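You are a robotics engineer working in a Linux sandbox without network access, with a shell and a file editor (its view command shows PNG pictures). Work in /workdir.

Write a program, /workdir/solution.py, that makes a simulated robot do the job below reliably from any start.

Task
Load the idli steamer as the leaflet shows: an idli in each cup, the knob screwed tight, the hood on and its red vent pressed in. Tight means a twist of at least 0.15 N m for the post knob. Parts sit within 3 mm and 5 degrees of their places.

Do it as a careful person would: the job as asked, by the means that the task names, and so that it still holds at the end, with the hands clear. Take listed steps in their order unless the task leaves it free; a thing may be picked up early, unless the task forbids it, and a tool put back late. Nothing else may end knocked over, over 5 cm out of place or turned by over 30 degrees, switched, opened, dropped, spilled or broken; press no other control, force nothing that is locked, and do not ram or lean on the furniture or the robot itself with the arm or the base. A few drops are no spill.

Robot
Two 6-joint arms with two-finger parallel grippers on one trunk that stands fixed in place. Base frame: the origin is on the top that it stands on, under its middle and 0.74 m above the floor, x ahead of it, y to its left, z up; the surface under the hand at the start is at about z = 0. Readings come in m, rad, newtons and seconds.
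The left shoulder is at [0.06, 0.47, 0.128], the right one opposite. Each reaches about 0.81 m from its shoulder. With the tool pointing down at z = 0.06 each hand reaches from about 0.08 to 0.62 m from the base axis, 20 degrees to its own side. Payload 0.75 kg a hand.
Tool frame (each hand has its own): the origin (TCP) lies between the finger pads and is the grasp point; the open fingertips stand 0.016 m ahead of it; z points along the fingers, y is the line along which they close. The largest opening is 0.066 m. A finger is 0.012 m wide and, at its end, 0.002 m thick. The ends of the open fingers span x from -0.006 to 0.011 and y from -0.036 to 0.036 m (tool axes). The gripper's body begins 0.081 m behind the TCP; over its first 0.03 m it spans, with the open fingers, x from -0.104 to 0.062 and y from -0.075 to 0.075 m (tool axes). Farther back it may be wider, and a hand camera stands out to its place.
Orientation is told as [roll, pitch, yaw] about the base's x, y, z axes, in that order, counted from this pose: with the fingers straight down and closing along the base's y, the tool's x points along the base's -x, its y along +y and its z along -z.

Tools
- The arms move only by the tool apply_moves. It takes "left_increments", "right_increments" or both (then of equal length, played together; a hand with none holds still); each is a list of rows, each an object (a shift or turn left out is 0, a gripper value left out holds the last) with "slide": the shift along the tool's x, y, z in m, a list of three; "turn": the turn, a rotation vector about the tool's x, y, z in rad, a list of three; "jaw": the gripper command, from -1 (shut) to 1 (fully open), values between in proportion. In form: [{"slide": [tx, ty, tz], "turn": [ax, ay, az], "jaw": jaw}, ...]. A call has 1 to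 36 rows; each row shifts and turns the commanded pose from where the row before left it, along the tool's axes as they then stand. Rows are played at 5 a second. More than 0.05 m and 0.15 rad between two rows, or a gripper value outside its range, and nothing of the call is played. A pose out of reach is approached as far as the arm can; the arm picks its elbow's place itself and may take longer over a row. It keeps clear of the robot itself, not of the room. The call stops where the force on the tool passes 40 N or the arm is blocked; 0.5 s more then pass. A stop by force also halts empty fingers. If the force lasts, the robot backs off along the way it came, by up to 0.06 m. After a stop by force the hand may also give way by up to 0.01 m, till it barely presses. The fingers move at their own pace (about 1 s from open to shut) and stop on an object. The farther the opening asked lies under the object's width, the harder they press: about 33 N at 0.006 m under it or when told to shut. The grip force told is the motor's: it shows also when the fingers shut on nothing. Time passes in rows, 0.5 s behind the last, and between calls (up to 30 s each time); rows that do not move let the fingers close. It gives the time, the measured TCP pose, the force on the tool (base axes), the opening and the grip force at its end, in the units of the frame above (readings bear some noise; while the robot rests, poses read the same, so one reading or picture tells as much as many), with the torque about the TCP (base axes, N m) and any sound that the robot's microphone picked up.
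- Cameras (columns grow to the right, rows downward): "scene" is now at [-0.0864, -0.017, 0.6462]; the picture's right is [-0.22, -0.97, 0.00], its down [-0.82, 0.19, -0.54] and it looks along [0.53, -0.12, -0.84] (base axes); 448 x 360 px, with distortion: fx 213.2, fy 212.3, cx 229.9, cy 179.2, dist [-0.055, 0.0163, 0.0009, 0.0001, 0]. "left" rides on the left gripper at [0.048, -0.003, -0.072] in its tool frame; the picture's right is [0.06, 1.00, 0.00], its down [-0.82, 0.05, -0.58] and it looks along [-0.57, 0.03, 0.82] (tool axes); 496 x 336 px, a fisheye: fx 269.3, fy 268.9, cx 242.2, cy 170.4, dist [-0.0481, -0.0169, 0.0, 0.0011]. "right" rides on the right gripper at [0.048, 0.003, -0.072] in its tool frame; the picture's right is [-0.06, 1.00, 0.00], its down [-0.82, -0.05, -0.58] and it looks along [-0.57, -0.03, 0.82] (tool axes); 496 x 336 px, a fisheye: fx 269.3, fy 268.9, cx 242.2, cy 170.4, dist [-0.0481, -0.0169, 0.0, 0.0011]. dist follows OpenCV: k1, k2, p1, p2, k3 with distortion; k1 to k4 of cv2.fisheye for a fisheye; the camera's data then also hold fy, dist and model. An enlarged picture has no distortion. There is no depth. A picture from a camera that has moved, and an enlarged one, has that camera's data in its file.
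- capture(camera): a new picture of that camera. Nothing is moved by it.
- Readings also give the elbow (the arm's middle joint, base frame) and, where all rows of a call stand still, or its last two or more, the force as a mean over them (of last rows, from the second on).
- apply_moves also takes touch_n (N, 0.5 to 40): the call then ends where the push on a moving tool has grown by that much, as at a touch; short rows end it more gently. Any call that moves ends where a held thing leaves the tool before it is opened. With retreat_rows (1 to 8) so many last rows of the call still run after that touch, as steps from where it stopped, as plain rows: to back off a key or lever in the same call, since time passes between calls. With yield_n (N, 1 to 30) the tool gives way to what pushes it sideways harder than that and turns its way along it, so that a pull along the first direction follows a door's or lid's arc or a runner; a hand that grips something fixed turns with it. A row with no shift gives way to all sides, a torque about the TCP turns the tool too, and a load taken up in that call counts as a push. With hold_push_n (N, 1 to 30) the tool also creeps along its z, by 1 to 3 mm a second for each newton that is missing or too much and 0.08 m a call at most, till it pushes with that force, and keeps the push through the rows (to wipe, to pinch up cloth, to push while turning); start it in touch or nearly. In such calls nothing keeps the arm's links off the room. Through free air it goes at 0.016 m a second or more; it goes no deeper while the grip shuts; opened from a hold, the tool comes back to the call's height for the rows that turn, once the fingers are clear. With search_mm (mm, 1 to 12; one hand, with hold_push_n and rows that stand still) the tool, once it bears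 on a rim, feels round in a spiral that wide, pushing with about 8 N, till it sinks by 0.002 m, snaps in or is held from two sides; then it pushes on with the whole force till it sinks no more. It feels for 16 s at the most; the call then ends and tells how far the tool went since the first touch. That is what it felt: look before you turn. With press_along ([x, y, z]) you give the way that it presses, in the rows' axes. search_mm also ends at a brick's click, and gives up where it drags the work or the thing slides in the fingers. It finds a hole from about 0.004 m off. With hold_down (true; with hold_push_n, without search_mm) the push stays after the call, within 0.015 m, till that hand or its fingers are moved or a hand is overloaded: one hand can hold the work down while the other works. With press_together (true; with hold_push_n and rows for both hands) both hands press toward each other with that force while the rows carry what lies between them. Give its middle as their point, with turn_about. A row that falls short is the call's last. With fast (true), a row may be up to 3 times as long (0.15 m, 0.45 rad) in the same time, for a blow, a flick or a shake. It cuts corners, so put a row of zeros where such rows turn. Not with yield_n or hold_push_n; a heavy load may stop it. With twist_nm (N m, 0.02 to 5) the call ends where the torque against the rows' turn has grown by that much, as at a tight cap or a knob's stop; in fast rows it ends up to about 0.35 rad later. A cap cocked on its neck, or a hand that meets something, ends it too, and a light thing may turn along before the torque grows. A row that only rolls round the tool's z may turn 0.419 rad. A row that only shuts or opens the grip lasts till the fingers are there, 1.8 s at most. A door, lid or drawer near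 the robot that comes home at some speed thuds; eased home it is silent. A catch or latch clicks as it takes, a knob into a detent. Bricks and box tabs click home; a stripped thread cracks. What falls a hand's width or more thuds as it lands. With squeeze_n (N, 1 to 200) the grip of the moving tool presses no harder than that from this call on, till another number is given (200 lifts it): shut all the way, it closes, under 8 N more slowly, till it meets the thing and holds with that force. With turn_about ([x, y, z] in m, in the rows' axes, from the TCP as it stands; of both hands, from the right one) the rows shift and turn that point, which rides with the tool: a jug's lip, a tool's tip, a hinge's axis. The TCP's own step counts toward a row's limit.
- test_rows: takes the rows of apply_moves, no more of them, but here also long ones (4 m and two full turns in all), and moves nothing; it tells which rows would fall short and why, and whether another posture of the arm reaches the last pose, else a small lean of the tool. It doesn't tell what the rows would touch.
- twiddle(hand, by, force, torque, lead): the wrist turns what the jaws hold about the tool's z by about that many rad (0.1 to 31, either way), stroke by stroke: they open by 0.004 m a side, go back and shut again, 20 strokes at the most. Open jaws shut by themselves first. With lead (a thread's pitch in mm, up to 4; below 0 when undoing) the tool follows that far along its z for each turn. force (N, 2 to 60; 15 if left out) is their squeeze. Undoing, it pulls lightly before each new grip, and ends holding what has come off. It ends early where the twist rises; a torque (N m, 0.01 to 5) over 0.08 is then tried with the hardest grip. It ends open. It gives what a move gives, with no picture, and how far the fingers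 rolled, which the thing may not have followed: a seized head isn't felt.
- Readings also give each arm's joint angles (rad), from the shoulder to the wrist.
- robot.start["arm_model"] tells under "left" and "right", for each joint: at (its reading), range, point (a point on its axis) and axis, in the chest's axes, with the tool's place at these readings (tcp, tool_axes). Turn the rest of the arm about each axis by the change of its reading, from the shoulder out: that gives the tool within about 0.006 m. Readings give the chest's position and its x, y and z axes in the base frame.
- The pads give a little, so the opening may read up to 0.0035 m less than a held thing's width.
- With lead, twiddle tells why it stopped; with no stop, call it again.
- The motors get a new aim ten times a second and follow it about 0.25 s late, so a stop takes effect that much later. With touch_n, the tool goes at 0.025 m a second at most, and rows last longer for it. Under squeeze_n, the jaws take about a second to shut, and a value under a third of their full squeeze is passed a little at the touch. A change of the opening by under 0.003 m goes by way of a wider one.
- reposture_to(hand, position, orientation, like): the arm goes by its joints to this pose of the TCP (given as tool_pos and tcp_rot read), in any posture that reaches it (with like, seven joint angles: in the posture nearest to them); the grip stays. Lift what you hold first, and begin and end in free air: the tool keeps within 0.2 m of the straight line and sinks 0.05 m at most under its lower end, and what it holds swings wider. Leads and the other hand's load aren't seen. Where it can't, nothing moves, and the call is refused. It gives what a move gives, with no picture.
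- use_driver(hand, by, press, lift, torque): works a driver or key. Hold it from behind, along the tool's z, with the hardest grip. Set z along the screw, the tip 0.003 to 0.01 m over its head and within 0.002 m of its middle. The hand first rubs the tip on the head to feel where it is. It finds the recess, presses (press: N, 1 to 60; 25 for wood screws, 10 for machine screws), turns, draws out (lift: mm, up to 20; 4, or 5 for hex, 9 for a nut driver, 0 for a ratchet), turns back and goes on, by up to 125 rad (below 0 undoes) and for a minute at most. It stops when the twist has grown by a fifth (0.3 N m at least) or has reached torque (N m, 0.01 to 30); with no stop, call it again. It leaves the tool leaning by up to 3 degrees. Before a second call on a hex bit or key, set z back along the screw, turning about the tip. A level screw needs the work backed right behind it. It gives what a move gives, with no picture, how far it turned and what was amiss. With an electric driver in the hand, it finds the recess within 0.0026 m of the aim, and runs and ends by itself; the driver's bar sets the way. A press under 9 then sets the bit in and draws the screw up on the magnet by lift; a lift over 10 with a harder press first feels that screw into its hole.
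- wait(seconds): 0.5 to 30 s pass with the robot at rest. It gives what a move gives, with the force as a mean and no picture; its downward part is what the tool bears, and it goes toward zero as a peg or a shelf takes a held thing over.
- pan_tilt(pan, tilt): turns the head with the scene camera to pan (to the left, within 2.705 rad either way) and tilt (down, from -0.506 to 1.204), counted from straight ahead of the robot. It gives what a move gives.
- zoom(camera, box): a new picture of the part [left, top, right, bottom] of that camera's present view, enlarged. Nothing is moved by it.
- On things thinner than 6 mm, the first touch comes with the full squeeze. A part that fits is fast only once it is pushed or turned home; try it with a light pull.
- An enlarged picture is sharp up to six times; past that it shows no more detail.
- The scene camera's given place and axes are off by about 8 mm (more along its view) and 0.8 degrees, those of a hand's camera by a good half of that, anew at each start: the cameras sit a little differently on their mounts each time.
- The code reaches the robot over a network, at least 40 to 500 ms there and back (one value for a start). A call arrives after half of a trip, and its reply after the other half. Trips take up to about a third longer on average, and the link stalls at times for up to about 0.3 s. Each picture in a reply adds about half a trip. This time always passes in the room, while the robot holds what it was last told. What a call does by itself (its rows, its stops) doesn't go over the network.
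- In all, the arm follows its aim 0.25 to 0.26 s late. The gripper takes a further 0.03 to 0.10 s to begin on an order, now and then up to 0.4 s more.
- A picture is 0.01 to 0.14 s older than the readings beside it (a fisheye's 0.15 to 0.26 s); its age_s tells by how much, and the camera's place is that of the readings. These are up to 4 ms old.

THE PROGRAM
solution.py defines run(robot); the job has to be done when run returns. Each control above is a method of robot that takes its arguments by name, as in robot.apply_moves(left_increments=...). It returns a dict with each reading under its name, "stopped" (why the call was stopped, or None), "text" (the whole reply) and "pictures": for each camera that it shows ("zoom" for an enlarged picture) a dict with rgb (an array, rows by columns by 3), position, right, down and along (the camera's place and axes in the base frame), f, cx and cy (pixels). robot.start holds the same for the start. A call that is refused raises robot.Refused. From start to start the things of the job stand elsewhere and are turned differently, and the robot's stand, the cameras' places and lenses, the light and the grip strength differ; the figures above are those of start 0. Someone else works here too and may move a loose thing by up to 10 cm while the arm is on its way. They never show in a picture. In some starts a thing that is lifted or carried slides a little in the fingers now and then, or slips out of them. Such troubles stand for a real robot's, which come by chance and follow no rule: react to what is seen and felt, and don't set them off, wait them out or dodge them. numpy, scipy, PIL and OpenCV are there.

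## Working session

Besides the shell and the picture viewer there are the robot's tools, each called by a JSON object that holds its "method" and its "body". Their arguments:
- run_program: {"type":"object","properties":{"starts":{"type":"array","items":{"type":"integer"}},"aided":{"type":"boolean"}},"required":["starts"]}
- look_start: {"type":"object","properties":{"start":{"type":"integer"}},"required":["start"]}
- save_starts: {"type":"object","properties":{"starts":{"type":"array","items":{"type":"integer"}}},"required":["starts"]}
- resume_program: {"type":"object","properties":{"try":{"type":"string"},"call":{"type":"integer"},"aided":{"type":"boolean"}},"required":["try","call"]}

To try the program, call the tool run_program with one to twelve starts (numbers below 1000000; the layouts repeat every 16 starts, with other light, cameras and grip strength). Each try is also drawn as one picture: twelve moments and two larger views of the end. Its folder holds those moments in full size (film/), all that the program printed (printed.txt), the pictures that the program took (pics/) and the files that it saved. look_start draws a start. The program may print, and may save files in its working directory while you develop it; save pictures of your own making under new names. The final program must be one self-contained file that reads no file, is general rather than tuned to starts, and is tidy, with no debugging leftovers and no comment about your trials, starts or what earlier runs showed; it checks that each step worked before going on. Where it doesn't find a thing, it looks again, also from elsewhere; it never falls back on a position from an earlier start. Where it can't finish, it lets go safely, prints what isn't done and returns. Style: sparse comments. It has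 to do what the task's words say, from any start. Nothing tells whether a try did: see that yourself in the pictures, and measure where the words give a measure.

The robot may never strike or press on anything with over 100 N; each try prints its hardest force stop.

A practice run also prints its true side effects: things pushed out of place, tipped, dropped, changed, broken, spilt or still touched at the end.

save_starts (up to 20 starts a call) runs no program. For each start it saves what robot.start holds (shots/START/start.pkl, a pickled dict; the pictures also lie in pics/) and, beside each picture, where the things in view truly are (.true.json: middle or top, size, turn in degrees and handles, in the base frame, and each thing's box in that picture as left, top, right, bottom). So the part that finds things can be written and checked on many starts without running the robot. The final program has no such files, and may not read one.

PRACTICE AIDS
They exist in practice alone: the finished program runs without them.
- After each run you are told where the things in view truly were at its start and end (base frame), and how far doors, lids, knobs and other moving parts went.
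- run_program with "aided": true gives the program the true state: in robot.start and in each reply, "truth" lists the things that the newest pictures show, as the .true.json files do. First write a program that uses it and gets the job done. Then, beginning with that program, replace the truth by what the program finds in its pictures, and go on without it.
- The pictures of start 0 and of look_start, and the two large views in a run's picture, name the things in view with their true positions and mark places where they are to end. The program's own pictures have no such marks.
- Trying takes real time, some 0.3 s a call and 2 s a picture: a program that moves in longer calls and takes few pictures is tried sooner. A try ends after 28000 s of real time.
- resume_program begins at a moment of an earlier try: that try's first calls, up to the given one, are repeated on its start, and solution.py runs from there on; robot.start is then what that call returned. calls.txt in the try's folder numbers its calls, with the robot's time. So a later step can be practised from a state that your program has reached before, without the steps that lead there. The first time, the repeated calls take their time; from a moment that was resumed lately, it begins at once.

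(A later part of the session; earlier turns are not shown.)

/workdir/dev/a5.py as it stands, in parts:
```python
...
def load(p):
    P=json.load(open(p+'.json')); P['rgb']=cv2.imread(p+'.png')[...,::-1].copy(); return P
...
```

```bash
cd /workdir && cat dev/kin.py dev/cam.py
```

```text
import numpy as np, time, pickle, cv2
from scipy.spatial.transform import Rotation as Rot
DOWN = np.diag([-1., 1, -1])
FL = np.array([[0, 0, 1.], [0, 1, 0], [-1, 0, 0]])
def rx(a): c, s = np.cos(a), np.sin(a); return np.array([[1, 0, 0], [0, c, -s], [0, s, c]])
def ry(a): c, s = np.cos(a), np.sin(a); return np.array([[c, 0, s], [0, 1, 0], [-s, 0, c]])
def rz(a): c, s = np.cos(a), np.sin(a); return np.array([[c, -s, 0], [s, c, 0], [0, 0, 1]])
def wrap(a): return (a + np.pi) % (2 * np.pi) - np.pi
def SH(h): return np.array([.06, .47 if h == 'left' else -.47, .128])
LO = np.array([-3.05, -1.81, .035, -3.05, -1.83, -3.05]); HI = np.array([3.05, 1.22, 3.1, 3.05, 2.19, 3.05])
def fk(h, q, L=.1997):
    A = rz(q[0]) @ ry(q[1]); e = SH(h) + A @ [.06, 0, .3]
    B = A @ ry(q[2] - np.pi / 2); w = e + B @ [.3, 0, 0]
    C = B @ rx(q[3]) @ ry(q[4]) @ rx(q[5])
    return w + C @ [L, 0, 0], C @ FL
def ik(h, p, R):
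    w = p - R[:, 2] * .1997 - SH(h)
    q0 = np.arctan2(w[1], w[0]); r = np.hypot(w[0], w[1]); d = np.hypot(r, w[2]); a = np.hypot(.06, .3)
    if d >= a + .3: return None
    el = np.arctan2(w[2], r) + np.arccos((a * a + d * d - .09) / (2 * a * d))
    q1 = np.arctan2(.3, .06) - el
    pit = -np.arctan2(w[2] - a * np.sin(el), r - a * np.cos(el))
    M = (rz(q0) @ ry(pit)).T @ R @ FL.T
    return np.array([q0, q1, pit - q1 + np.pi / 2, np.arctan2(M[1, 0], -M[2, 0]), np.arccos(np.clip(M[0, 0], -1, 1)), np.arctan2(M[0, 1], M[0, 2])])
def jq(r, h):
    q = np.array(r[h + '_joint angles'])[[0, 1, 3, 4, 5, 6]]
    return q * ([-1, 1, 1, -1, 1, -1] if h == 'left' else 1)
def pose(r, h): return np.array(r[h + '_tool_pos']), Rot.from_euler('xyz', r[h + '_tcp_rot']).as_matrix() @ DOWN
def ori(yaw, tilt=0, side=0): return rz(yaw) @ ry(-tilt) @ rx(side) @ DOWN
def unori(R):
    y, p, r = Rot.from_matrix(R @ DOWN).as_euler('ZYX'); return np.array([y, -p, r])
D = np.radians
class Arm:
    def __init__(s, robot, h, log):
        s.r, s.h, s.log = robot, h, log
        s.p, s.R = pose(robot.start, h); s.last = robot.start
    def rows(s, poses):
        out = []; p, R = s.p, s.R
        for p2, R2 in poses:
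            out.append({'slide': (R.T @ (p2 - p)).tolist(), 'turn': Rot.from_matrix(R.T @ R2).as_rotvec().tolist()}); p, R = p2, R2
        return out
    def send(s, rows, poses, **k):
        for i in range(0, len(rows), 36):
            r = s.r.apply_moves(**{s.h + '_increments': rows[i:i + 36]}, **k); s.last = r
            if r['stopped']:
                print('STOP', r['stopped']); s.p, s.R = pose(r, s.h); break
        else:
            if poses: s.p, s.R = poses[-1]
        s.log.append(('move', s.h, s.p, s.R, {a: b for a, b in r.items() if a != 'pictures'}))
        return r
    def go(s, p, R, v=.035, hold=1, **k):
        p = np.array(p, float); a, b = unori(s.R), unori(R)
        for x, pp in ((a, s.p), (b, p)):
            az = np.arctan2(*(pp - SH(s.h))[1::-1]); x[0] = az + wrap(x[0] - az)
        n = int(np.ceil(1.571 * max(np.linalg.norm(p - s.p) / v, np.abs(b - a).sum() / .14))) or 1
        u = .5 - .5 * np.cos(np.pi * np.arange(1, n + 1) / n)
        poses = [(s.p + t * (p - s.p), ori(*(a + t * (b - a)))) for t in u] + [(p, R)] * hold
        return s.send(s.rows(poses), poses, **k)
    def jaw(s, j, **k): return s.send([{'jaw': j}, {}], [], **k)
class Rec:
    def __init__(s, robot):
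        s.r = robot; s.log = []; s.n = 0
        s.L, s.R = Arm(robot, 'left', s.log), Arm(robot, 'right', s.log)
    def pic(s, cam, box=None, tag=''):
        r = s.r.capture(camera=cam) if box is None else s.r.zoom(camera=cam, box=[int(b) for b in box])
        P = r['pictures'][cam if box is None else 'zoom']
        s.log.append(('pic', cam, tag, P, {h: {a: b for a, b in x.last.items() if a != 'pictures'} for h, x in (('left', s.L), ('right', s.R))}, r.get('truth')))
        return P
    def save(s): pickle.dump(s.log, open('log.pkl', 'wb'))
import numpy as np, cv2
from scipy.spatial.transform import Rotation as Rot
class Cam:
    def __init__(s, P, pos=None, M=None):
        s.P = P; s.f = P['f']; s.fy = P.get('fy', P['f']); s.c = np.array([P['cx'], P['cy']]); s.model = P.get('model'); s.k = np.array(P.get('dist', []))
        M0 = np.array([P['right'], P['down'], P['along']]).T
        u, _, v = np.linalg.svd(M0)
        s.pos = np.array(P['position']) if pos is None else pos; s.M = u @ v if M is None else M
        s.rgb = P['rgb']; s.h, s.w = s.rgb.shape[:2]
    def moved(s, d):
        return Cam(s.P, s.pos + d[:3], Rot.from_rotvec(d[3:6]).as_matrix() @ s.M)
    def px(s, X): return s.pxc((np.asarray(X) - s.pos) @ s.M)
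    def pxc(s, C):
        if s.model == 'fisheye':
            r = np.hypot(C[..., 0], C[..., 1]) + 1e-12; t = np.minimum(np.arctan2(r, C[..., 2]), 1.45); t2 = t * t; k = s.k
            xy = C[..., :2] * (t * (1 + t2 * (k[0] + t2 * (k[1] + t2 * (k[2] + t2 * k[3])))) / r)[..., None]
        else:
            xy = C[..., :2] / np.maximum(C[..., 2:], 1e-4)
            if s.model == 'radial':
                k = s.k; x, y = xy[..., 0], xy[..., 1]; r2 = x * x + y * y; g = 1 + r2 * (k[0] + r2 * (k[1] + r2 * k[4]))
                xy = np.stack([x * g + 2 * k[2] * x * y + k[3] * (r2 + 2 * x * x), y * g + k[2] * (r2 + 2 * y * y) + 2 * k[3] * x * y], -1)
        return xy * [s.f, s.fy] + s.c
    def rayc(s, uv):
        xy = (np.asarray(uv, float) - s.c) / [s.f, s.fy]
        if s.model == 'fisheye':
            r = np.hypot(xy[..., 0], xy[..., 1]) + 1e-12; t = r.copy(); k = s.k
            for _ in range(20): t2 = np.minimum(t, 1.45) ** 2; t = r / (1 + t2 * (k[0] + t2 * (k[1] + t2 * (k[2] + t2 * k[3]))))
            return np.concatenate([xy * (np.sin(t) / r)[..., None], np.cos(t)[..., None]], -1)
        C = np.concatenate([xy, np.ones_like(xy[..., :1])], -1)
        if s.model == 'radial':
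            for _ in range(15): C[..., :2] += xy - (s.pxc(C) - s.c) / [s.f, s.fy]
        return C / np.linalg.norm(C, axis=-1, keepdims=True)
    def ray(s, uv): return s.rayc(uv) @ s.M.T
    def at(s, uv, z):
        d = s.ray(uv); return s.pos + d * ((z - s.pos[2]) / d[..., 2])[..., None]
```

```bash
cd /workdir && cat dev/shp.py
```

```text
import numpy as np, cv2
from scipy.spatial.transform import Rotation as Rot
from kin import *
from cam import *
MM = 1e-3
def unit(v): return v / (np.linalg.norm(v, axis=-1, keepdims=True) + 1e-12)
def trans(p=(0, 0, 0), R=None):
    T = np.eye(4); T[:3, 3] = p
    if R is not None: T[:3, :3] = R
    return T
def inv(T): return trans(-T[:3, :3].T @ T[:3, 3], T[:3, :3].T)
def put(T, X): return np.asarray(X) @ T[:3, :3].T + T[:3, 3]
def step(d): return trans(d[:3], Rot.from_rotvec(d[3:6]).as_matrix())
def gap(T): return np.r_[T[:3, 3], Rot.from_matrix(T[:3, :3]).as_rotvec()]

class Shape:
    """Sharp edges (point, tangent, two face normals), cone faces and a solid test; built in mm."""
    def __init__(s, colour):
        s.colour, s.E, s.cones, s.solids = colour, np.zeros((0, 4, 3)), [], []
    def add(s, X, T, N1, N2):
        s.E = np.concatenate([s.E, np.stack(np.broadcast_arrays(X * MM, T, N1, N2), 1)])
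    def lathe(s, prof, edges, cones=(), at=(0, 0), keep=None, solid=True, n=None):
        P = np.array(prof, float); t = unit(np.roll(P, -1, 0) - P); N = np.c_[t[:, 1], -t[:, 0]]; c = np.r_[at, 0]
        for i in edges:
            a = np.linspace(0, 2 * np.pi, n or int(np.clip(P[i, 0] * 3, 36, 144)), endpoint=False)
            e = np.c_[np.cos(a), np.sin(a), 0 * a]; X = c + e * P[i, 0] + [0, 0, P[i, 1]]
            k = keep(X) if keep else a >= 0
            s.add(X[k], np.cross([0, 0, 1], e[k]), *[e[k] * m[0] + [0, 0, m[1]] for m in (N[i - 1], N[i])])
        s.cones += [(c * MM, P[i] * MM, P[i + 1] * MM, N[i]) for i in cones]
        if solid:
            grid = np.zeros((int(P[:, 1].max() * 4) + 4, int(P[:, 0].max() * 4) + 4), np.uint8)
            cv2.fillPoly(grid, [np.round(P * 4 + [0, 1]).astype(np.int32)], 1)
            s.solids.append(lambda X: grid[np.clip(X[..., 2] * 4 + 1.5, 0, len(grid) - 1).astype(int), np.minimum(np.hypot(X[..., 0] - c[0], X[..., 1] - c[1]) * 4 + .5, grid.shape[1] - 1).astype(int)] > 0)
        return s
    def line(s, a, b, n1, n2, n):
        a, b = np.array(a, float), np.array(b, float)
        s.add(a + np.linspace(.1, .9, n)[:, None] * (b - a), unit(b - a), unit(np.array(n1, float)), unit(np.array(n2, float)))
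    def hides(s, X, eye):
        d = unit(eye - X)[:, None]; t = np.r_[np.arange(2.5, 12, 1.2), np.arange(12, 170, 2.)][:, None]
        Y = X[:, None] / MM + d * t; hit = np.zeros(Y.shape[:2], bool)
        for f in s.solids: hit |= f(Y)
        return (hit & (t[:, 0] * MM < np.linalg.norm(eye - X, axis=1)[:, None])).any(1)
    def outline(s, eye):
        """Visible edge points: place, tangent, outward direction, and whether each is a silhouette."""
        X, T, N1, N2 = s.E.transpose(1, 0, 2); v = unit(eye - X)
        f1, f2 = (N1 * v).sum(1), (N2 * v).sum(1)
        k = np.maximum(f1, f2) > .03
        X, T, O, sil = [X[k]], [T[k]], [unit(N1 + N2)[k]], [(np.minimum(f1, f2) < .03)[k]]
        for c, a, b, n in s.cones:
            e = eye - c; q = (a[0] - n[1] * (e[2] - a[1]) / n[0]) / (np.hypot(e[0], e[1]) + 1e-9)
            if abs(q) < 1:
                for ang in np.arctan2(e[1], e[0]) + np.arccos(q) * np.array([-1, 1]):
                    B = np.array([[np.cos(ang), np.sin(ang), 0], [0, 0, 1]]); m = int(np.clip(np.linalg.norm(b - a) / 1.2e-3, 3, 16))
                    X.append(c + (a + np.linspace(.12, .88, m)[:, None] * (b - a)) @ B); T.append(np.tile(unit(b - a) @ B, (m, 1)))
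                    O.append(np.tile(n @ B, (m, 1))); sil.append(np.ones(m, bool))
        X, T, O, sil = map(np.concatenate, (X, T, O, sil))
        k = ~s.hides(X + O * 6e-4, eye)
        return X[k], T[k], O[k], sil[k]

DIM = dict(d_rim=89, d_h=30, d_foot=82.8, d_in=86, d_lz=20.8, d_lr=80.6, d_fr=79.5, d_fz=4, c_r=13, c_z=19, p_in=5.1, p_c=7.75, p_z1=133, p_z2=144.5, p_s=.56, s_r=4.15, s_z=156.7, s_c=1.2,
           h_r=14.36, h_z=42, t_r=11., pl_r=63.9, pl_z=10.4, pl_t=2., cu_c=42.9, cu_r=30.85, cu_f=14.8, cu_z=2.6,
           i_r=26.5, i_z2=14.3, i_r1=25.6, i_z1=6.8, i_r0=12, i_r3=14, i_h=22.4,
           k_r=14, k_h=22.1, k_cz=2.5, k_cr=2.5, v_r=13, v_h=23.7, v_z=9.7, v_s=5.75, v_cz=2, v_cr=2,
           g_r=14.5, g_z0=159, g_z=176, g_h=6.35, o_r=84.5, o_r1=82, o_z1=135, o_r2=61, o_z2=158)
def fingers(w):
    s = Shape('dark'); eye = np.array([48., 0, -72])
    for side in (-1, 1):
        m = np.array([1, side, 1]); A, B, C = (np.array(p) + [0, w / MM / 2, 0] for p in ([5, .08, 16], [-5, .1, 16.13], [5, 1.51, 16]))
        for a, b, o, n in ((A, B, [0, -1, 0], 12), (B, B + 24 * np.array([-.345, .104, -1]), [0, -1, 0], 14), (C, C + 24 * np.array([.216, .401, -1]), [1, 0, 0], 14), (A, C, [1, 0, 1], 3)):
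            v = unit(eye - a * m); o2 = unit(np.cross(v, (b - a) * m)); o2 *= np.sign(o2 @ (o * m))
            s.line(a * m, b * m, o2 + v, o2 - v, n)
    return s
def finger_solid(w):
    s = Shape('dark')
    def inside(X):
        d = 16 - X[..., 2]; y = np.abs(X[..., 1]) - w / MM / 2
        return (d > -1.5) & (y > .1 * d - 1.2) & (y < 3 + .45 * d) & (X[..., 0] > -6.5 - .35 * d) & (X[..., 0] < 6.5 + .27 * d)
    s.solids.append(inside)
    return s
def dish(g):
    s = Shape('green')
    s.lathe([(0, 0), (g['d_foot'], 0), (g['d_rim'], g['d_h']), (g['d_in'], g['d_h']), (g['d_in'] - 1, g['d_lz']), (g['d_lr'], g['d_lz']), (g['d_fr'], g['d_fz']), (g['c_r'], g['d_fz']), (g['c_r'], g['c_z']), (0, g['c_z'])], [1, 2, 5, 6, 7, 8], [1, 7])
    s.lathe([(0, g['p_z2']), (g['s_r'], g['p_z2']), (g['s_r'], g['s_z'] - g['s_c']), (g['s_r'] - g['s_c'], g['s_z']), (0, g['s_z'])], [2, 3], [1, 2])
    h = (g['p_in'] - g['p_c'] / 2) / np.sin(np.pi / 3)
    V = np.array([rz(k * 2 * np.pi / 3) @ [g['p_c'], y, 0] for k in range(3) for y in (-h, h)])
    rings = [V + [0, 0, g['c_z']], V + [0, 0, g['p_z1']], V * g['p_s'] + [0, 0, g['p_z2']]]
    N = [[np.cross(a[(k + 1) % 6] - a[k], b[k] - a[k]) for k in range(6)] for a, b in zip(rings, rings[1:])]
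    for k in range(6):
        s.line(rings[0][k], rings[1][k], N[0][k - 1], N[0][k], 24); s.line(rings[1][k], rings[2][k], N[1][k - 1], N[1][k], 6)
        if k % 2: s.line(rings[1][k], rings[1][(k + 1) % 6], N[0][k], N[1][k], 6)
    A = unit(np.array(N[0])); b = (A * V).sum(1)
    s.solids.append(lambda X: (X[..., 2] > 0) & (X[..., 2] < g['p_z2']) & ((X @ A.T) < b * np.interp(X[..., 2:], [g['p_z1'], g['p_z2']], [1, g['p_s']])).all(-1))
    return s
def mould(g):
    s = Shape('orange'); z = g['pl_z']
    C = np.array([rz(np.pi + k * 2 * np.pi / 3)[:2, 0] * g['cu_c'] for k in range(3)])
    far = lambda X: np.linalg.norm(X[..., None, :2] - C, axis=-1).min(-1)
    s.lathe([(0, 0), (g['h_r'], 0), (g['h_r'], z), (g['h_r'], g['h_z']), (0, g['h_z'])], [3], [2])
    s.lathe([(g['h_r'] + 9, z), (g['h_r'], z), (g['h_r'], z + 9)], [1], keep=lambda X: far(X) > g['cu_r'] + 1, solid=False)
    s.lathe([(0, z - g['pl_t']), (g['pl_r'], z - g['pl_t']), (g['pl_r'], z), (0, z)], [2], keep=lambda X: far(X) > g['cu_r'] + 1, solid=False)
    for c in C:
        P = [(0, 0), (g['cu_f'], 0), (g['cu_r'], z - 1.5), (g['cu_r'], z), (g['cu_r'] - 1, z), (g['cu_f'], g['cu_z']), (0, g['cu_z'])]
        s.lathe(P, [3], at=c, keep=lambda X: np.hypot(X[:, 0], X[:, 1]) > g['pl_r'] + 1, solid=False)
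        s.lathe(P, [5], at=c, solid=False)
    V = [rz(k * 2 * np.pi / 3) @ [g['t_r'], 0, g['h_z']] for k in range(3)]
    for k in range(3): s.line(V[k - 1], V[k], [0, 0, 1], -(V[k - 1] + V[k]) * [1, 1, 0], 14)
    s.solids.append(lambda X: ((np.hypot(X[..., 0], X[..., 1]) < g['pl_r']) | (far(X) < g['cu_r'])) & (np.abs(X[..., 2] - np.interp(far(X), [g['cu_f'], g['cu_r']], [g['cu_z'], z]) + 1.5) < 1.4))
    return s
def idli(g):
    return Shape('white').lathe([(0, 0), (g['i_r0'], 0), (g['i_r1'], g['i_z1']), (g['i_r'], g['i_z2']), (g['i_r3'], g['i_h']), (0, g['i_h'])], [1, 2, 3, 4], [1, 2, 3])
def knob(g):
    return Shape('green').lathe([(0, 0), (g['k_r'], 0), (g['k_r'], g['k_h'] - g['k_cz']), (g['k_r'] - g['k_cr'], g['k_h']), (0, g['k_h'])], [1, 2, 3], [1, 2])
def vent(g):
    return Shape('red').lathe([(0, 0), (g['v_s'] - 1, 0), (g['v_s'], 1.5), (g['v_s'], g['v_z']), (g['v_r'], g['v_z']), (g['v_r'], g['v_h'] - g['v_cz']), (g['v_r'] - g['v_cr'], g['v_h']), (0, g['v_h'])], [1, 4, 5, 6], [2, 4, 5])
def hoodknob(g):
    return Shape('green').lathe([(g['g_h'], g['g_z0']), (g['g_r'], g['g_z0']), (g['g_r'], g['g_z']), (g['g_h'], g['g_z'])], [1, 2, 3], [1])
def glass(g):
    return Shape('any').lathe([(0, 0), (g['o_r'], 0), (g['o_r1'], g['o_z1']), (g['o_r2'], g['o_z2']), (0, g['o_z2'])], [1, 2, 3], [1, 2])

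def chroma(rgb):
    L = np.log(rgb + 4.); return L[..., 1] - L[..., 0], L[..., 2] - L[..., 1]
def ramp(x, a, b): return np.clip((x - a) / (b - a), 0, 1)
def tint(rgb, colour):
    a, b = chroma(rgb)
    if colour == 'green': return ramp(a, .03, .2) * ramp(b, -.03, -.18)
    if colour == 'orange': return ramp(a + b, -.55, -.85) * ramp(a, -.2, -.33) * ramp(b, -.12, -.28)
    if colour == 'red': return ramp(a, -.35, -.55) * ramp(b - .5 * a, -.1, .1)
    if colour == 'white': return ramp(a, -.2, -.13) * ramp(a, .14, .08) * ramp(rgb.max(-1), 35, 60)
    if colour == 'dark': return ramp(rgb.max(-1), 95, 60)
    return np.ones(rgb.shape[:-1])

def measure(cam, shape, T, reach, others=(), outer=False):
    """Seeks each model edge along its normal. T is the shape's pose in the camera's frame."""
    X, Tn, O, sil = shape.outline(inv(T)[:3, 3])
    if outer or shape.colour == 'white': X, Tn, O, sil = X[sil], Tn[sil], O[sil], sil[sil]
    C = put(T, X); uv = cam.pxc(C)
    k = (C[:, 2] > .02) & (uv > 3).all(1) & (uv < [cam.w - 4, cam.h - 4]).all(1)
    if cam.model == 'fisheye': k &= np.linalg.norm(uv - cam.c, axis=1) < 235
    for sh, To in others:
        Ti = inv(To); k[k] = ~sh.hides(put(Ti, C[k]), Ti[:3, 3])
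    X, Tn, O, sil, uv = X[k], Tn[k], O[k], sil[k], uv[k]
    if not len(X): return None
    t = unit(cam.pxc(put(T, X + Tn * 1e-4)) - uv); n = np.c_[t[:, 1], -t[:, 0]]
    n *= np.where(((cam.pxc(put(T, X + O * 1e-4)) - uv) * n).sum(1) < 0, -1, 1)[:, None]
    L = int(np.ceil(reach)); s = np.arange(-L - 3, L + 4)
    G = (uv[:, None, None] + s[:, None, None] * n[:, None, None] + np.array([-1.2, 0, 1.2])[:, None] * t[:, None, None]).astype(np.float32).reshape(len(X), -1, 2)
    if not hasattr(cam, 'soft'): cam.soft = cv2.GaussianBlur(cam.rgb.astype(np.float32), (0, 0), .7)
    P = cv2.remap(cam.soft, G[..., 0], G[..., 1], cv2.INTER_LINEAR, borderMode=cv2.BORDER_REPLICATE).reshape(len(X), len(s), 3, 3).mean(2)
    g = np.linalg.norm(P[:, 2:] - P[:, :-2], axis=2)
    m = tint(P, shape.colour); ins, out = m[:, :-6], m[:, 6:]
    gm, g0, gp = g[:, 1:-3], g[:, 2:-2], g[:, 3:-1]
    c = g0 / (P[:, 3:-3].mean(2) + 30)
    score = np.sqrt(c) * (g0 >= gm) * (g0 > gp) * (c > .012) * (ins * (1.05 - out) if outer else np.where(sil[:, None], ins * (1.3 - .3 * out), ins * out)) * np.exp(-.5 * (s[3:-3] / (.8 * reach)) ** 2)
    j = score.argmax(1); i = np.arange(len(X)); a, b, d = gm[i, j], g0[i, j], gp[i, j]
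    off = s[3:-3][j] + .5 * (a - d) / np.minimum(a - 2 * b + d, -1e-6)
    w = np.minimum(1, c[i, j] / .08) * (score[i, j] > .04)
    return dict(cam=cam, X=X, n=n, goal=uv + n * np.where(w > 0, off, 0)[:, None], w=w, sil=sil)
def misfit(m, T): return ((m['cam'].pxc(put(T, m['X'])) - m['goal']) * m['n']).sum(1)

def fit(cams, parts, T, reaches, prior=(.02, .02, .02, .1, .1, .1), others=(), outer_above=5):
    if isinstance(parts, Shape): parts = [(parts, np.eye(4))]
    T0 = T; W0 = np.diag(1 / np.square(prior))
    for reach in reaches:
        ms = []
        for c in cams:
            for i, (sh, Tp) in enumerate(parts):
                m = measure(c, sh, T @ Tp, reach, list(others) + [(s2, T @ T2) for j, (s2, T2) in enumerate(parts) if j != i and np.linalg.norm(T2[:2, 3] - Tp[:2, 3]) < .1], reach > outer_above)
                if m: m['X'] = put(Tp, m['X']); m['part'] = i; ms.append(m)
        if not ms: return T, None, []
        w0 = np.concatenate([m['w'] for m in ms]); f = lambda T: np.concatenate([misfit(m, T) for m in ms])
        for sc in (reach / 2, reach / 3, reach / 4, reach / 4):
            r = f(T); J = np.array([(f(T @ step(e * 1e-5)) - r) / 1e-5 for e in np.eye(6)]).T
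            w = w0 / (1 + (r / sc) ** 2) ** 2 / max(1., reach / 3) ** 2
            H = J.T @ (J * w[:, None])
            T = T @ step(-np.linalg.solve(H + W0, J.T @ (w * r) + W0 @ gap(inv(T0) @ T)))
    return T, H, ms
def draw(cam, ms, T, up=1):
    im = cv2.resize((255 * (cam.rgb[..., ::-1] / 255.) ** .75).astype(np.uint8), None, fx=up, fy=up, interpolation=cv2.INTER_CUBIC)
    for m in ms:
        if m['cam'] is not cam: continue
        for u, r, w in zip(cam.pxc(put(T, m['X'])), misfit(m, T), m['w']):
            cv2.circle(im, tuple(int(x) for x in ((u + .5) * up - .5) * 8), 8, (255, 0, 255) if w == 0 else (255, 255, 0) if abs(r) < .8 else (0, 0, 255), -1, cv2.LINE_AA, 3)
    return im
```

```bash
cd /workdir && cat dev/a7.py dev/a9.py dev/e2.py view.py; ls runs/* | head -80; ls pics shots/0 shots/0/pics
```

```text
import sys; sys.path.insert(0,'/workdir/dev'); sys.path.insert(0,'/workdir')
from shp import *; from view import mont
log=pickle.load(open(sys.argv[1]+'/log.pkl','rb'))
truth=log[0][1]
S={'steamer dish':dish(DIM),'idli mould':mould(DIM),'post knob':knob(DIM),'steam vent':vent(DIM),'steamer hood':hoodknob(DIM)}
parts=[]
for t in truth:
    if t['name'] in S:
        R=rz(D(t['yaw']+90)); p=np.r_[t['centre'][:2],0]
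        if t['name']=='idli mould': p=p+R@[.0049,0,0]
        parts.append((S[t['name']],trans(p,R)))
MOUNT={h:step(np.array(v)) for h,v in (('left',[.0475,-.003,-.0715,-.489,-.463,1.459]),('right',[.0475,.003,-.0715,-.468,-.499,1.574]))}
ims=[];out=[]
E=[e for e in log if e[0]=='pic' and e[2]=='cal']
Tf={}
for h in ('left','right'):
    cams=[Cam(e[3]) for e in E if e[1]==h][:8]
    Tf[h],H,ms=fit(cams,fingers(.066),inv(MOUNT[h]),[14,10,6,3,2,2],(.004,.004,.004,.006,.006,.006),outer_above=3)
    print(h,gap(MOUNT[h]@Tf[h]).round(4)); ims.append(draw(cams[0],ms,Tf[h]))
for e in E:
    c=Cam(e[3]); h=e[1]; T=inv(trans(c.pos,c.M)); occ=[(finger_solid(.066),Tf[h])]
    Y=[]
    for sh,Tp in parts:
        X,Tn,O,sil=sh.outline(inv(T@Tp)[:3,3]); X=X[sil][::2];O=O[sil][::2]
        Y.append((cv2.GaussianBlur(tint(c.rgb.astype(float),sh.colour),(0,0),2),put(T@Tp,X-O*.004),put(T@Tp,X+O*.004)))
    best=None
    for a in np.arange(-.12,.12,.012):
        for b in np.arange(-.12,.12,.012):
          for g in (-.05,0,.05):
            T2=step([0,0,0,a,b,g])
            def Sm(m,Y):
                u=np.round(c.pxc(put(T2,Y))).astype(int); return m[np.clip(u[:,1],0,335),np.clip(u[:,0],0,495)]
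            sc=sum((Sm(m,A)-Sm(m,B)).sum() for m,A,B in Y)
            if best is None or sc>best[0]: best=(sc,T2)
    T=best[1]@T
    T,H,ms=fit([c],parts,T,[10,8,6,4,3,2,2],(.1,.1,.1,.2,.2,.2),occ)
    r=np.concatenate([misfit(m,T) for m in ms]); w=np.concatenate([m['w'] for m in ms])
    out.append(dict(h=h,cam=inv(T),read=trans(c.pos,c.M),rd=e[4][h],H=H,good=(np.abs(r[w>0])<.6).mean(),n=len(r),ms=[{k:v for k,v in m.items() if k!='cam'} for m in ms],P={**e[3],'rgb':c.rgb[:,:,:0]}))
    ims.append(draw(c,ms,T))
print([round(o['good'],2) for o in out])
pickle.dump((out,Tf,[Tp for _,Tp in parts],[e for e in log if e[0]=='move']),open('tmp/kin_%s.pkl'%sys.argv[1][-1],'wb'))
mont(ims[:2]+ims[2::10],'tmp/v.png',4,450)
import sys; sys.path.insert(0,'/workdir/dev'); sys.path.insert(0,'/workdir')
from shp import *
from scipy.optimize import least_squares
np.set_printoptions(linewidth=200,suppress=True)
MOUNT={h:step(np.array(v)) for h,v in (('left',[.0475,-.003,-.0715,-.489,-.463,1.459]),('right',[.0475,.003,-.0715,-.468,-.499,1.574]))}
def axes(h,q):
    A0=rz(q[0]); A=A0@ry(q[1]); e=SH(h)+A@[.06,0,.3]; B=A@ry(q[2]-np.pi/2); w=e+B@[.3,0,0]; C=B@rx(q[3]); E=C@ry(q[4])
    return np.array([SH(h),SH(h),e,w,w,w]),np.array([[0,0,1],A[:,1],A[:,1],B[:,0],C[:,1],E[:,0]])
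def grav(h,q):
    P,Z=axes(h,q); p,R=fk(h,q)
    M=[(1,.8,P[1]*.35+P[2]*.65),(2,.7,P[2]*.45+P[3]*.55),(4,.25,P[3]+R[:,2]*.05),(5,.65,p+R@[-.025,0,-.095])]
    return np.array([sum(np.cross(c-P[j],[0,0,-9.81*m])@Z[j] for k,m,c in M if k>=j) for j in range(6)])

for s in '06':
    out,Tf,Tp,mv=pickle.load(open(f'tmp/kin_{s}.pkl','rb'))
    for h in ('right','left'):
        O=[o for o in out if o['h']==h and o['good']>.52]
        Q=[ik(h,*pose(o['rd'],h)) for o in O]; G=[grav(h,q) for q in Q]
        cmd=[[m for m in mv if m[4]['time_s']==o['rd']['time_s']][0] for o in O]
        Ef=[ik(h,m[2],m[3])-q for m,q in zip(cmd,Q)]
        Ls=[]
        for o in O:
            C=np.linalg.inv(o['H'])*.5**2*8; Ls.append(np.linalg.cholesky(np.linalg.inv(C+np.diag([.0005**2]*3+[.001**2]*3))).T)
        print('start',s,h,len(O),'cmd-read sd',np.std(Ef,0).round(4),'mean',np.mean(Ef,0).round(4))
        for name,use in (('off',[0]),('off+grav',[0,1]),('off+sign(g)',[0,2]),('off+fric',[0,3]),('off+scale',[0,4]),('off+base',[0,5]),('off+harm',[0,6,7]),('all',[0,1,2,3,4,5])):
            def model(x,q,g,e):
                X=np.zeros((8,6)); X[use]=x[6:].reshape(-1,6)
                p,R=fk(h,q+X[0]+X[1]*g/[1,4,4,.4,.4,.1]+X[2]*np.tanh(g/.03)+X[3]*np.tanh(e/.002)+X[4]*(q-[0,0,1.6,0,1.6,0])+X[6]*np.sin(q)+X[7]*np.cos(q))
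                return trans(SH(h))@step(X[5]*[.2,.2,.2,1,1,1])@trans(-SH(h))@trans(p,R)@MOUNT[h]@step(x[:6])
            def raw(x): return [gap(o['cam']@inv(model(x,q,g,e))) for o,q,g,e in zip(O,Q,G,Ef)]
            def res(x): return np.concatenate([L@r for L,r in zip(Ls,raw(x))]+[x[:3]/.004,x[3:6]/.006,x[6:]/.04])
            r=least_squares(res,np.zeros(6+6*len(use)),loss='soft_l1',f_scale=2)
            d=np.array([np.r_[1000*(put(o['cam'],[0,0,.09])-put(model(r.x,q,g,e),[0,0,.09])),np.degrees(gap(o['cam']@inv(model(r.x,q,g,e)))[3:])] for o,q,g,e in zip(O,Q,G,Ef)])
            print('  %-12s cost %5.0f'%(name,r.cost),(1.48*np.median(np.abs(d),0)).round(2),'mount',(r.x[:3]*1000).round(1),np.degrees(r.x[6:]).round(1) if len(use)<3 else '')
def run(robot):
    c = Rec(robot); A = c.R
    c.log.append(('truth', robot.start['truth']))
    c.L.go([.3, .42, .28], ori(0))
    CAM = np.array([.048, .003, -.072])
    def look(tag, X, dist, yaw, tilt, half, up=0, lift=True):
        R = ori(D(yaw), D(tilt)); d = R @ ry(D(up)) @ (-CAM / np.linalg.norm(CAM))
        p = np.array(X) - d * dist - R @ CAM
        print(tag, p.round(3), ik('right', p, R))
        if lift:
            A.go([A.p[0], A.p[1], max(A.p[2], .24)], A.R); A.go([p[0], p[1], max(p[2], .24)], R)
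        A.go(p, R, hold=3)
        P = c.pic('right', tag=tag); u = Cam(P).px(X)
        for hf in half:
            v = np.clip(u, [hf, hf], [496 - hf, 336 - hf])
            c.pic('right', [v[0] - hf, v[1] - hf, v[0] + hf, v[1] + hf], tag=tag)
    look('idli', [.084, -.164, .011], .15, 100, 45, [75], up=5)
    look('idli', [.084, -.164, .011], .15, 100, 25, [75], lift=False)
    look('idli', [.084, -.164, .011], .15, 100, -30, [75], lift=False)
    look('knob', [.076, -.071, .011], .14, 60, 35, [55])
    look('vent', [.155, -.077, .012], .15, 85, 45, [55], up=10)
    look('vent', [.155, -.077, .012], .13, 85, 0, [55], lift=False)
    look('mould', [.229, .06, .021], .19, 80, 35, [125, 55])
    look('mould', [.229, .06, .021], .19, 70, 0, [125, 55])
    look('post', [.325, -.11, .14], .14, 50, 50, [60])
    look('post', [.325, -.11, .14], .14, 0, 40, [60])
    look('post', [.325, -.11, .157], .14, 50, -30, [60, 120])
    look('dish', [.325, -.11, .04], .26, 50, 20, [130, 55])
    look('hood', [.46, .05, .165], .16, 55, 50, [55, 150])
    A.go([.25, -.22, .27], ori(D(50), D(20)))
    for j in (1, 0, -1):
        A.jaw(j); c.pic('right', tag='fing')
        x = (j + 1) * 50
        c.pic('right', [200 - x, 90, 284 - x, 174], tag='fing'); c.pic('right', [196 + x, 80, 280 + x, 164], tag='fing')
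    A.jaw(1)
    A.go([.2, -.15, .3], ori(D(85), D(0)))
    robot.pan_tilt(pan=-.4, tilt=.8)
    u = Cam(c.pic('scene')).px(A.p + [0, 0, .04]); c.pic('scene', [u[0] - 60, u[1] - 48, u[0] + 60, u[1] + 48], tag='grip')
    A.go([.2, -.15, .3], ori(D(65), D(60)))
    u = Cam(c.pic('scene')).px(A.p - A.R[:, 2] * .05); c.pic('scene', [u[0] - 60, u[1] - 48, u[0] + 60, u[1] + 48], tag='grip')
    c.save()
import sys,cv2,numpy as np
def mont(paths,out,cols=2,size=None,gain=1.0):
    ims=[cv2.imread(p) if isinstance(p,str) else p for p in paths]
    W=size or max(i.shape[1] for i in ims)
    ims=[cv2.resize(i,(W,int(i.shape[0]*W/i.shape[1])),interpolation=cv2.INTER_CUBIC if W>i.shape[1] else cv2.INTER_AREA) for i in ims]
    H=max(i.shape[0] for i in ims)
    rows=(len(ims)+cols-1)//cols
    M=np.zeros((rows*H,cols*W,3),np.uint8)
    for k,i in enumerate(ims):
        if gain!=1: i=(255*(i/255.)**(1/gain)).astype(np.uint8)
        i=i.copy()
        if isinstance(paths[k],str): cv2.putText(i,paths[k].split('/')[-1][:-4],(3,14),0,.5,(0,255,255),1)
        M[k//cols*H:k//cols*H+i.shape[0],k%cols*W:k%cols*W+W]=i
    cv2.imwrite(out,M)
if __name__=='__main__':
    mont(sys.argv[4:],'tmp/v.png',int(sys.argv[1]),int(sys.argv[2]),float(sys.argv[3]))
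runs/002_start1:
pics

runs/003_start0:
calls.txt
dish.png
film
film.png
hood.png
knob.png
leaf.png
leaf_bl.png
leaf_br.png
leaf_tl.png
leaf_tr.png
mould.png
pics
printed.txt
solution.py

runs/004_start0:
calls.txt
film
film.png
pics
printed.txt
solution.py

runs/005_start0:
calls.txt
film
film.png
log.pkl
pics
printed.txt
solution.py

runs/005_start6:
calls.txt
film
film.png
log.pkl
pics
printed.txt
solution.py

runs/006_start6:
calls.txt
film
film.png
log.pkl
pics
printed.txt
solution.py
pics:

shots/0:
pics
start.pkl

shots/0/pics:
000_left.json
000_left.png
000_left.true.json
000_right.json
000_right.png
000_right.true.json
000_scene.json
000_scene.png
000_scene.true.json
```

View /workdir/start0/pics/000_scene.png

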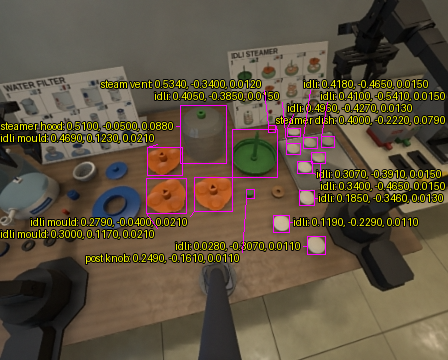

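```bash
cd /workdir && ls runs/006_start6/pics | head -100 | tr '\n' ' '; python3 view.py 2 600 1.3 runs/003_start0/leaf_tl.png runs/003_start0/leaf_tr.png runs/003_start0/leaf_bl.png runs/003_start0/leaf_br.png; cat shots/0/pics/000_scene.true.json | python3 -c "
import json,sys
for t in json.load(sys.stdin): print(t)" | head -30
```

```text
000_left.json 000_left.png 000_right.json 000_right.png 000_scene.json 000_scene.png 006_right.json 006_right.png 007_zoom.json 007_zoom.png 010_right.json 010_right.png 011_zoom.json 011_zoom.png 013_right.json 013_right.png 014_zoom.json 014_zoom.png 020_right.json 020_right.png 021_zoom.json 021_zoom.png 027_right.json 027_right.png 028_zoom.json 028_zoom.png 030_right.json 030_right.png 031_zoom.json 031_zoom.png 037_right.json 037_right.png 038_zoom.json 038_zoom.png 039_zoom.json 039_zoom.png 044_right.json 044_right.png 045_zoom.json 045_zoom.png 046_zoom.json 046_zoom.png 051_right.json 051_right.png 052_zoom.json 052_zoom.png 057_right.json 057_right.png 058_zoom.json 058_zoom.png 063_right.json 063_right.png 064_zoom.json 064_zoom.png 065_zoom.json 065_zoom.png 070_right.json 070_right.png 071_zoom.json 071_zoom.png 072_zoom.json 072_zoom.png 077_right.json 077_right.png 078_zoom.json 078_zoom.png 079_zoom.json 079_zoom.png 083_right.json 083_right.png 084_zoom.json 084_zoom.png 085_zoom.json 085_zoom.png 087_right.json 087_right.png 088_zoom.json 088_zoom.png 089_zoom.json 089_zoom.png 091_right.json 091_right.png 092_zoom.json 092_zoom.png 093_zoom.json 093_zoom.png 098_scene.json 098_scene.png 099_zoom.json 099_zoom.png 101_scene.json 101_scene.png 102_zoom.json 102_zoom.png time_s
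things
```

View /workdir/tmp/v.png

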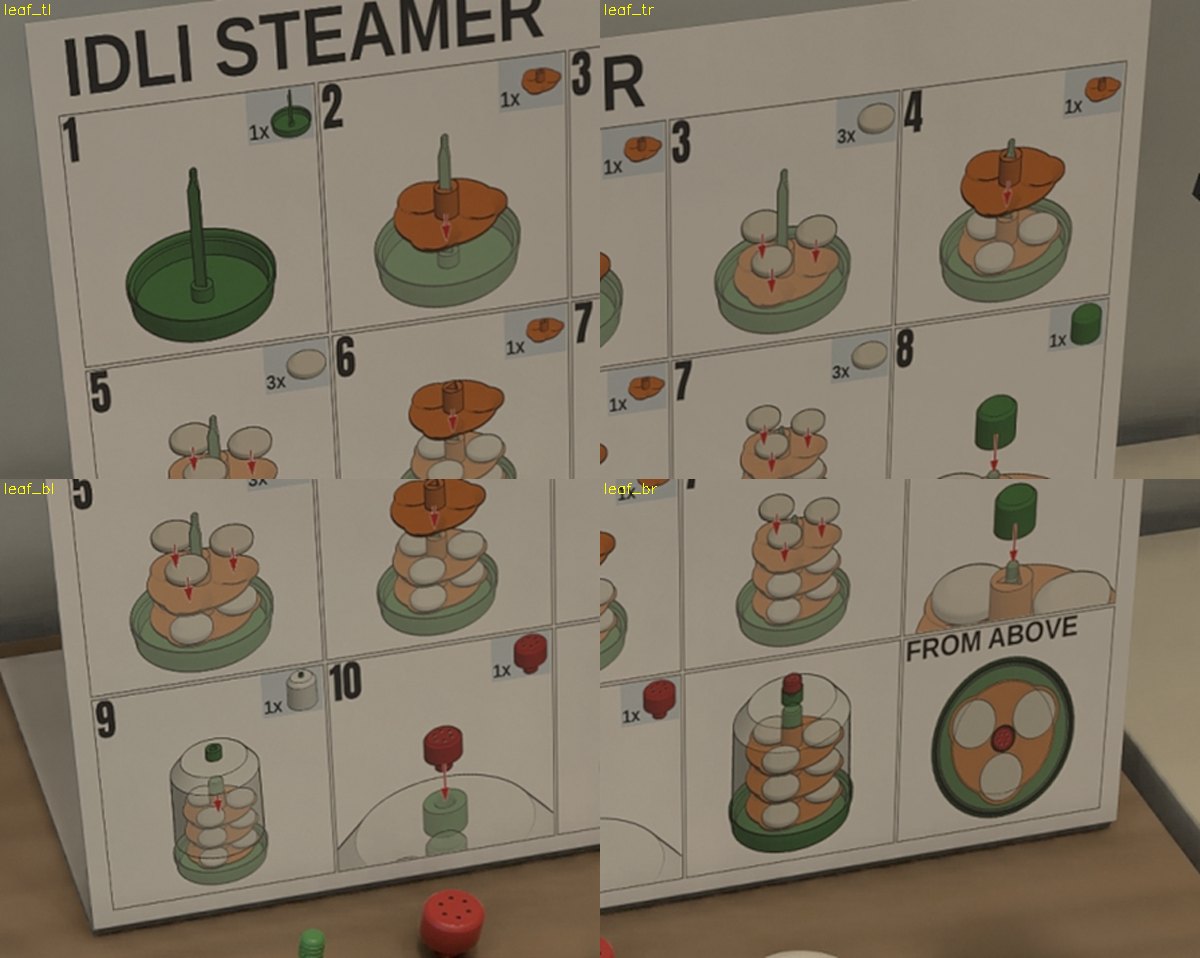

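```bash
cd /workdir && python3 -c "
import json
for t in json.load(open('shots/0/pics/000_scene.true.json'))['things']: print(t)" | head -30; cat runs/006_start6/printed.txt | tail -50 | cut -c1-250
```

```text
{'name': 'steamer dish', 'centre': [0.4, -0.222, 0.079], 'size': [0.178, 0.178, 0.157], 'yaw': -95.0, 'tilt': 0, 'foot_top_z': [0.0, 0.157], 'box': [232, 129, 277, 177]}
{'name': 'idli mould', 'centre': [0.279, -0.04, 0.021], 'size': [0.138, 0.135, 0.042], 'yaw': -90.0, 'tilt': 0, 'foot_top_z': [0.0, 0.042], 'box': [194, 177, 232, 211]}
{'name': 'idli', 'centre': [0.307, -0.391, 0.015], 'size': [0.053, 0.053, 0.022], 'yaw': -17.0, 'tilt': 0, 'foot_top_z': [0.004, 0.027], 'box': [297, 161, 312, 173]}
{'name': 'idli', 'centre': [0.185, -0.346, 0.013], 'size': [0.053, 0.053, 0.022], 'yaw': -63.0, 'tilt': 9, 'foot_top_z': [-0.003, 0.03], 'box': [299, 190, 314, 205]}
{'name': 'idli', 'centre': [0.496, -0.427, 0.013], 'size': [0.053, 0.053, 0.022], 'yaw': 153.0, 'tilt': 8, 'foot_top_z': [-0.003, 0.029], 'box': [287, 128, 300, 136]}
{'name': 'idli mould', 'centre': [0.3, 0.117, 0.021], 'size': [0.138, 0.135, 0.042], 'yaw': -55.0, 'tilt': 0, 'foot_top_z': [0.0, 0.042], 'box': [146, 178, 186, 213]}
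{'name': 'idli', 'centre': [0.119, -0.229, 0.011], 'size': [0.053, 0.053, 0.022], 'yaw': -82.0, 'tilt': 0, 'foot_top_z': [0.0, 0.023], 'box': [273, 215, 289, 232]}
{'name': 'idli', 'centre': [0.34, -0.465, 0.015], 'size': [0.053, 0.053, 0.022], 'yaw': -90.0, 'tilt': 0, 'foot_top_z': [0.004, 0.027], 'box': [311, 152, 325, 163]}
{'name': 'idli', 'centre': [0.41, -0.541, 0.015], 'size': [0.053, 0.053, 0.022], 'yaw': 166.0, 'tilt': 0, 'foot_top_z': [0.004, 0.027], 'box': [321, 136, 334, 147]}
{'name': 'idli mould', 'centre': [0.469, 0.123, 0.021], 'size': [0.138, 0.135, 0.042], 'yaw': -97.0, 'tilt': 0, 'foot_top_z': [0.0, 0.042], 'box': [147, 147, 182, 175]}
{'name': 'idli', 'centre': [0.405, -0.385, 0.015], 'size': [0.053, 0.053, 0.022], 'yaw': 92.0, 'tilt': 0, 'foot_top_z': [0.004, 0.027], 'box': [286, 143, 300, 154]}
{'name': 'idli', 'centre': [0.418, -0.465, 0.015], 'size': [0.053, 0.053, 0.022], 'yaw': -90.0, 'tilt': 0, 'foot_top_z': [0.004, 0.027], 'box': [303, 137, 317, 148]}
{'name': 'idli', 'centre': [0.028, -0.307, 0.011], 'size': [0.053, 0.053, 0.022], 'yaw': -42.0, 'tilt': 0, 'foot_top_z': [0.0, 0.023], 'box': [307, 236, 325, 254]}
{'name': 'steamer hood', 'centre': [0.51, -0.05, 0.088], 'size': [0.169, 0.169, 0.176], 'yaw': -90.0, 'tilt': 0, 'foot_top_z': [0.0, 0.176], 'box': [180, 105, 226, 163]}
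{'name': 'post knob', 'centre': [0.249, -0.161, 0.011], 'size': [0.029, 0.028, 0.022], 'yaw': 43.0, 'tilt': 0, 'foot_top_z': [0.0, 0.022], 'box': [246, 189, 254, 198]}
{'name': 'steam vent', 'centre': [0.534, -0.34, 0.012], 'size': [0.026, 0.026, 0.024], 'yaw': -64.0, 'tilt': 0, 'foot_top_z': [0.0, 0.024], 'box': [268, 125, 275, 132]}
idli [ 0.092 -0.223  0.036] [ 1.08964984 -0.31762298  2.90058409  1.7997942   0.45858295 -2.32326729]
idli [ 0.091 -0.218  0.044] [ 1.30589665 -0.33771503  2.66544979  0.42600993  0.45012731 -0.79065119]
idli [ 0.083 -0.168  0.074] [ 1.55778066  0.28303633  1.81952505 -0.09337266  1.55507234 -0.16142467]
knob [ 0.05  -0.113  0.03 ] [ 1.82788781  0.04909646  2.3990236  -1.09062038  0.47252435  1.72323047]
vent [ 0.148 -0.131  0.05 ] [ 1.20536727 -0.08689646  2.59256776  2.15023274  0.23417385 -2.36222747]
vent [ 0.151 -0.101  0.048] [ 1.328075    0.22679068  1.90270536  0.          1.01209661 -0.15545487]
mould [ 0.209 -0.034  0.059] [ 1.19118999  0.1881365   2.06567445  0.3939693   0.30918974 -0.54580568]
mould [0.206 0.007 0.107] [1.27393031 0.52971514 1.20810137 0.         1.40377614 0.05219983]
post [ 0.289 -0.149  0.146] [ 0.99801583 -0.23705671  2.36829736 -0.59848457  0.17082397  0.67250079]
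post [ 0.274 -0.108  0.155] [ 1.33902608  0.11232149  1.83896876 -0.7613596   1.13560701  1.65397801]
post [ 0.321 -0.111  0.21 ] [0.92836888 0.79936143 0.46994637 0.04099187 2.3947928  0.07834411]
dish [ 0.231 -0.213  0.143] [ 1.0161582  -0.33491782  2.24827355 -0.06331945  0.88346214  0.17515478]
hood [ 0.416 -0.008  0.173] [ 0.89747835  0.29979114  1.59487619  0.12987324  0.37811448 -0.16096609]
```

```bash
cd /workdir && P=runs/006_start6/pics; python3 view.py 4 400 1.4 $P/010_right.png $P/021_zoom.png $P/028_zoom.png $P/039_zoom.png $P/046_zoom.png $P/051_right.png $P/052_zoom.png $P/064_zoom.png $P/070_right.png $P/077_right.png $P/078_zoom.png $P/079_zoom.png $P/083_right.png $P/099_zoom.png $P/102_zoom.png $P/091_right.png
```

```text
(no output)
```

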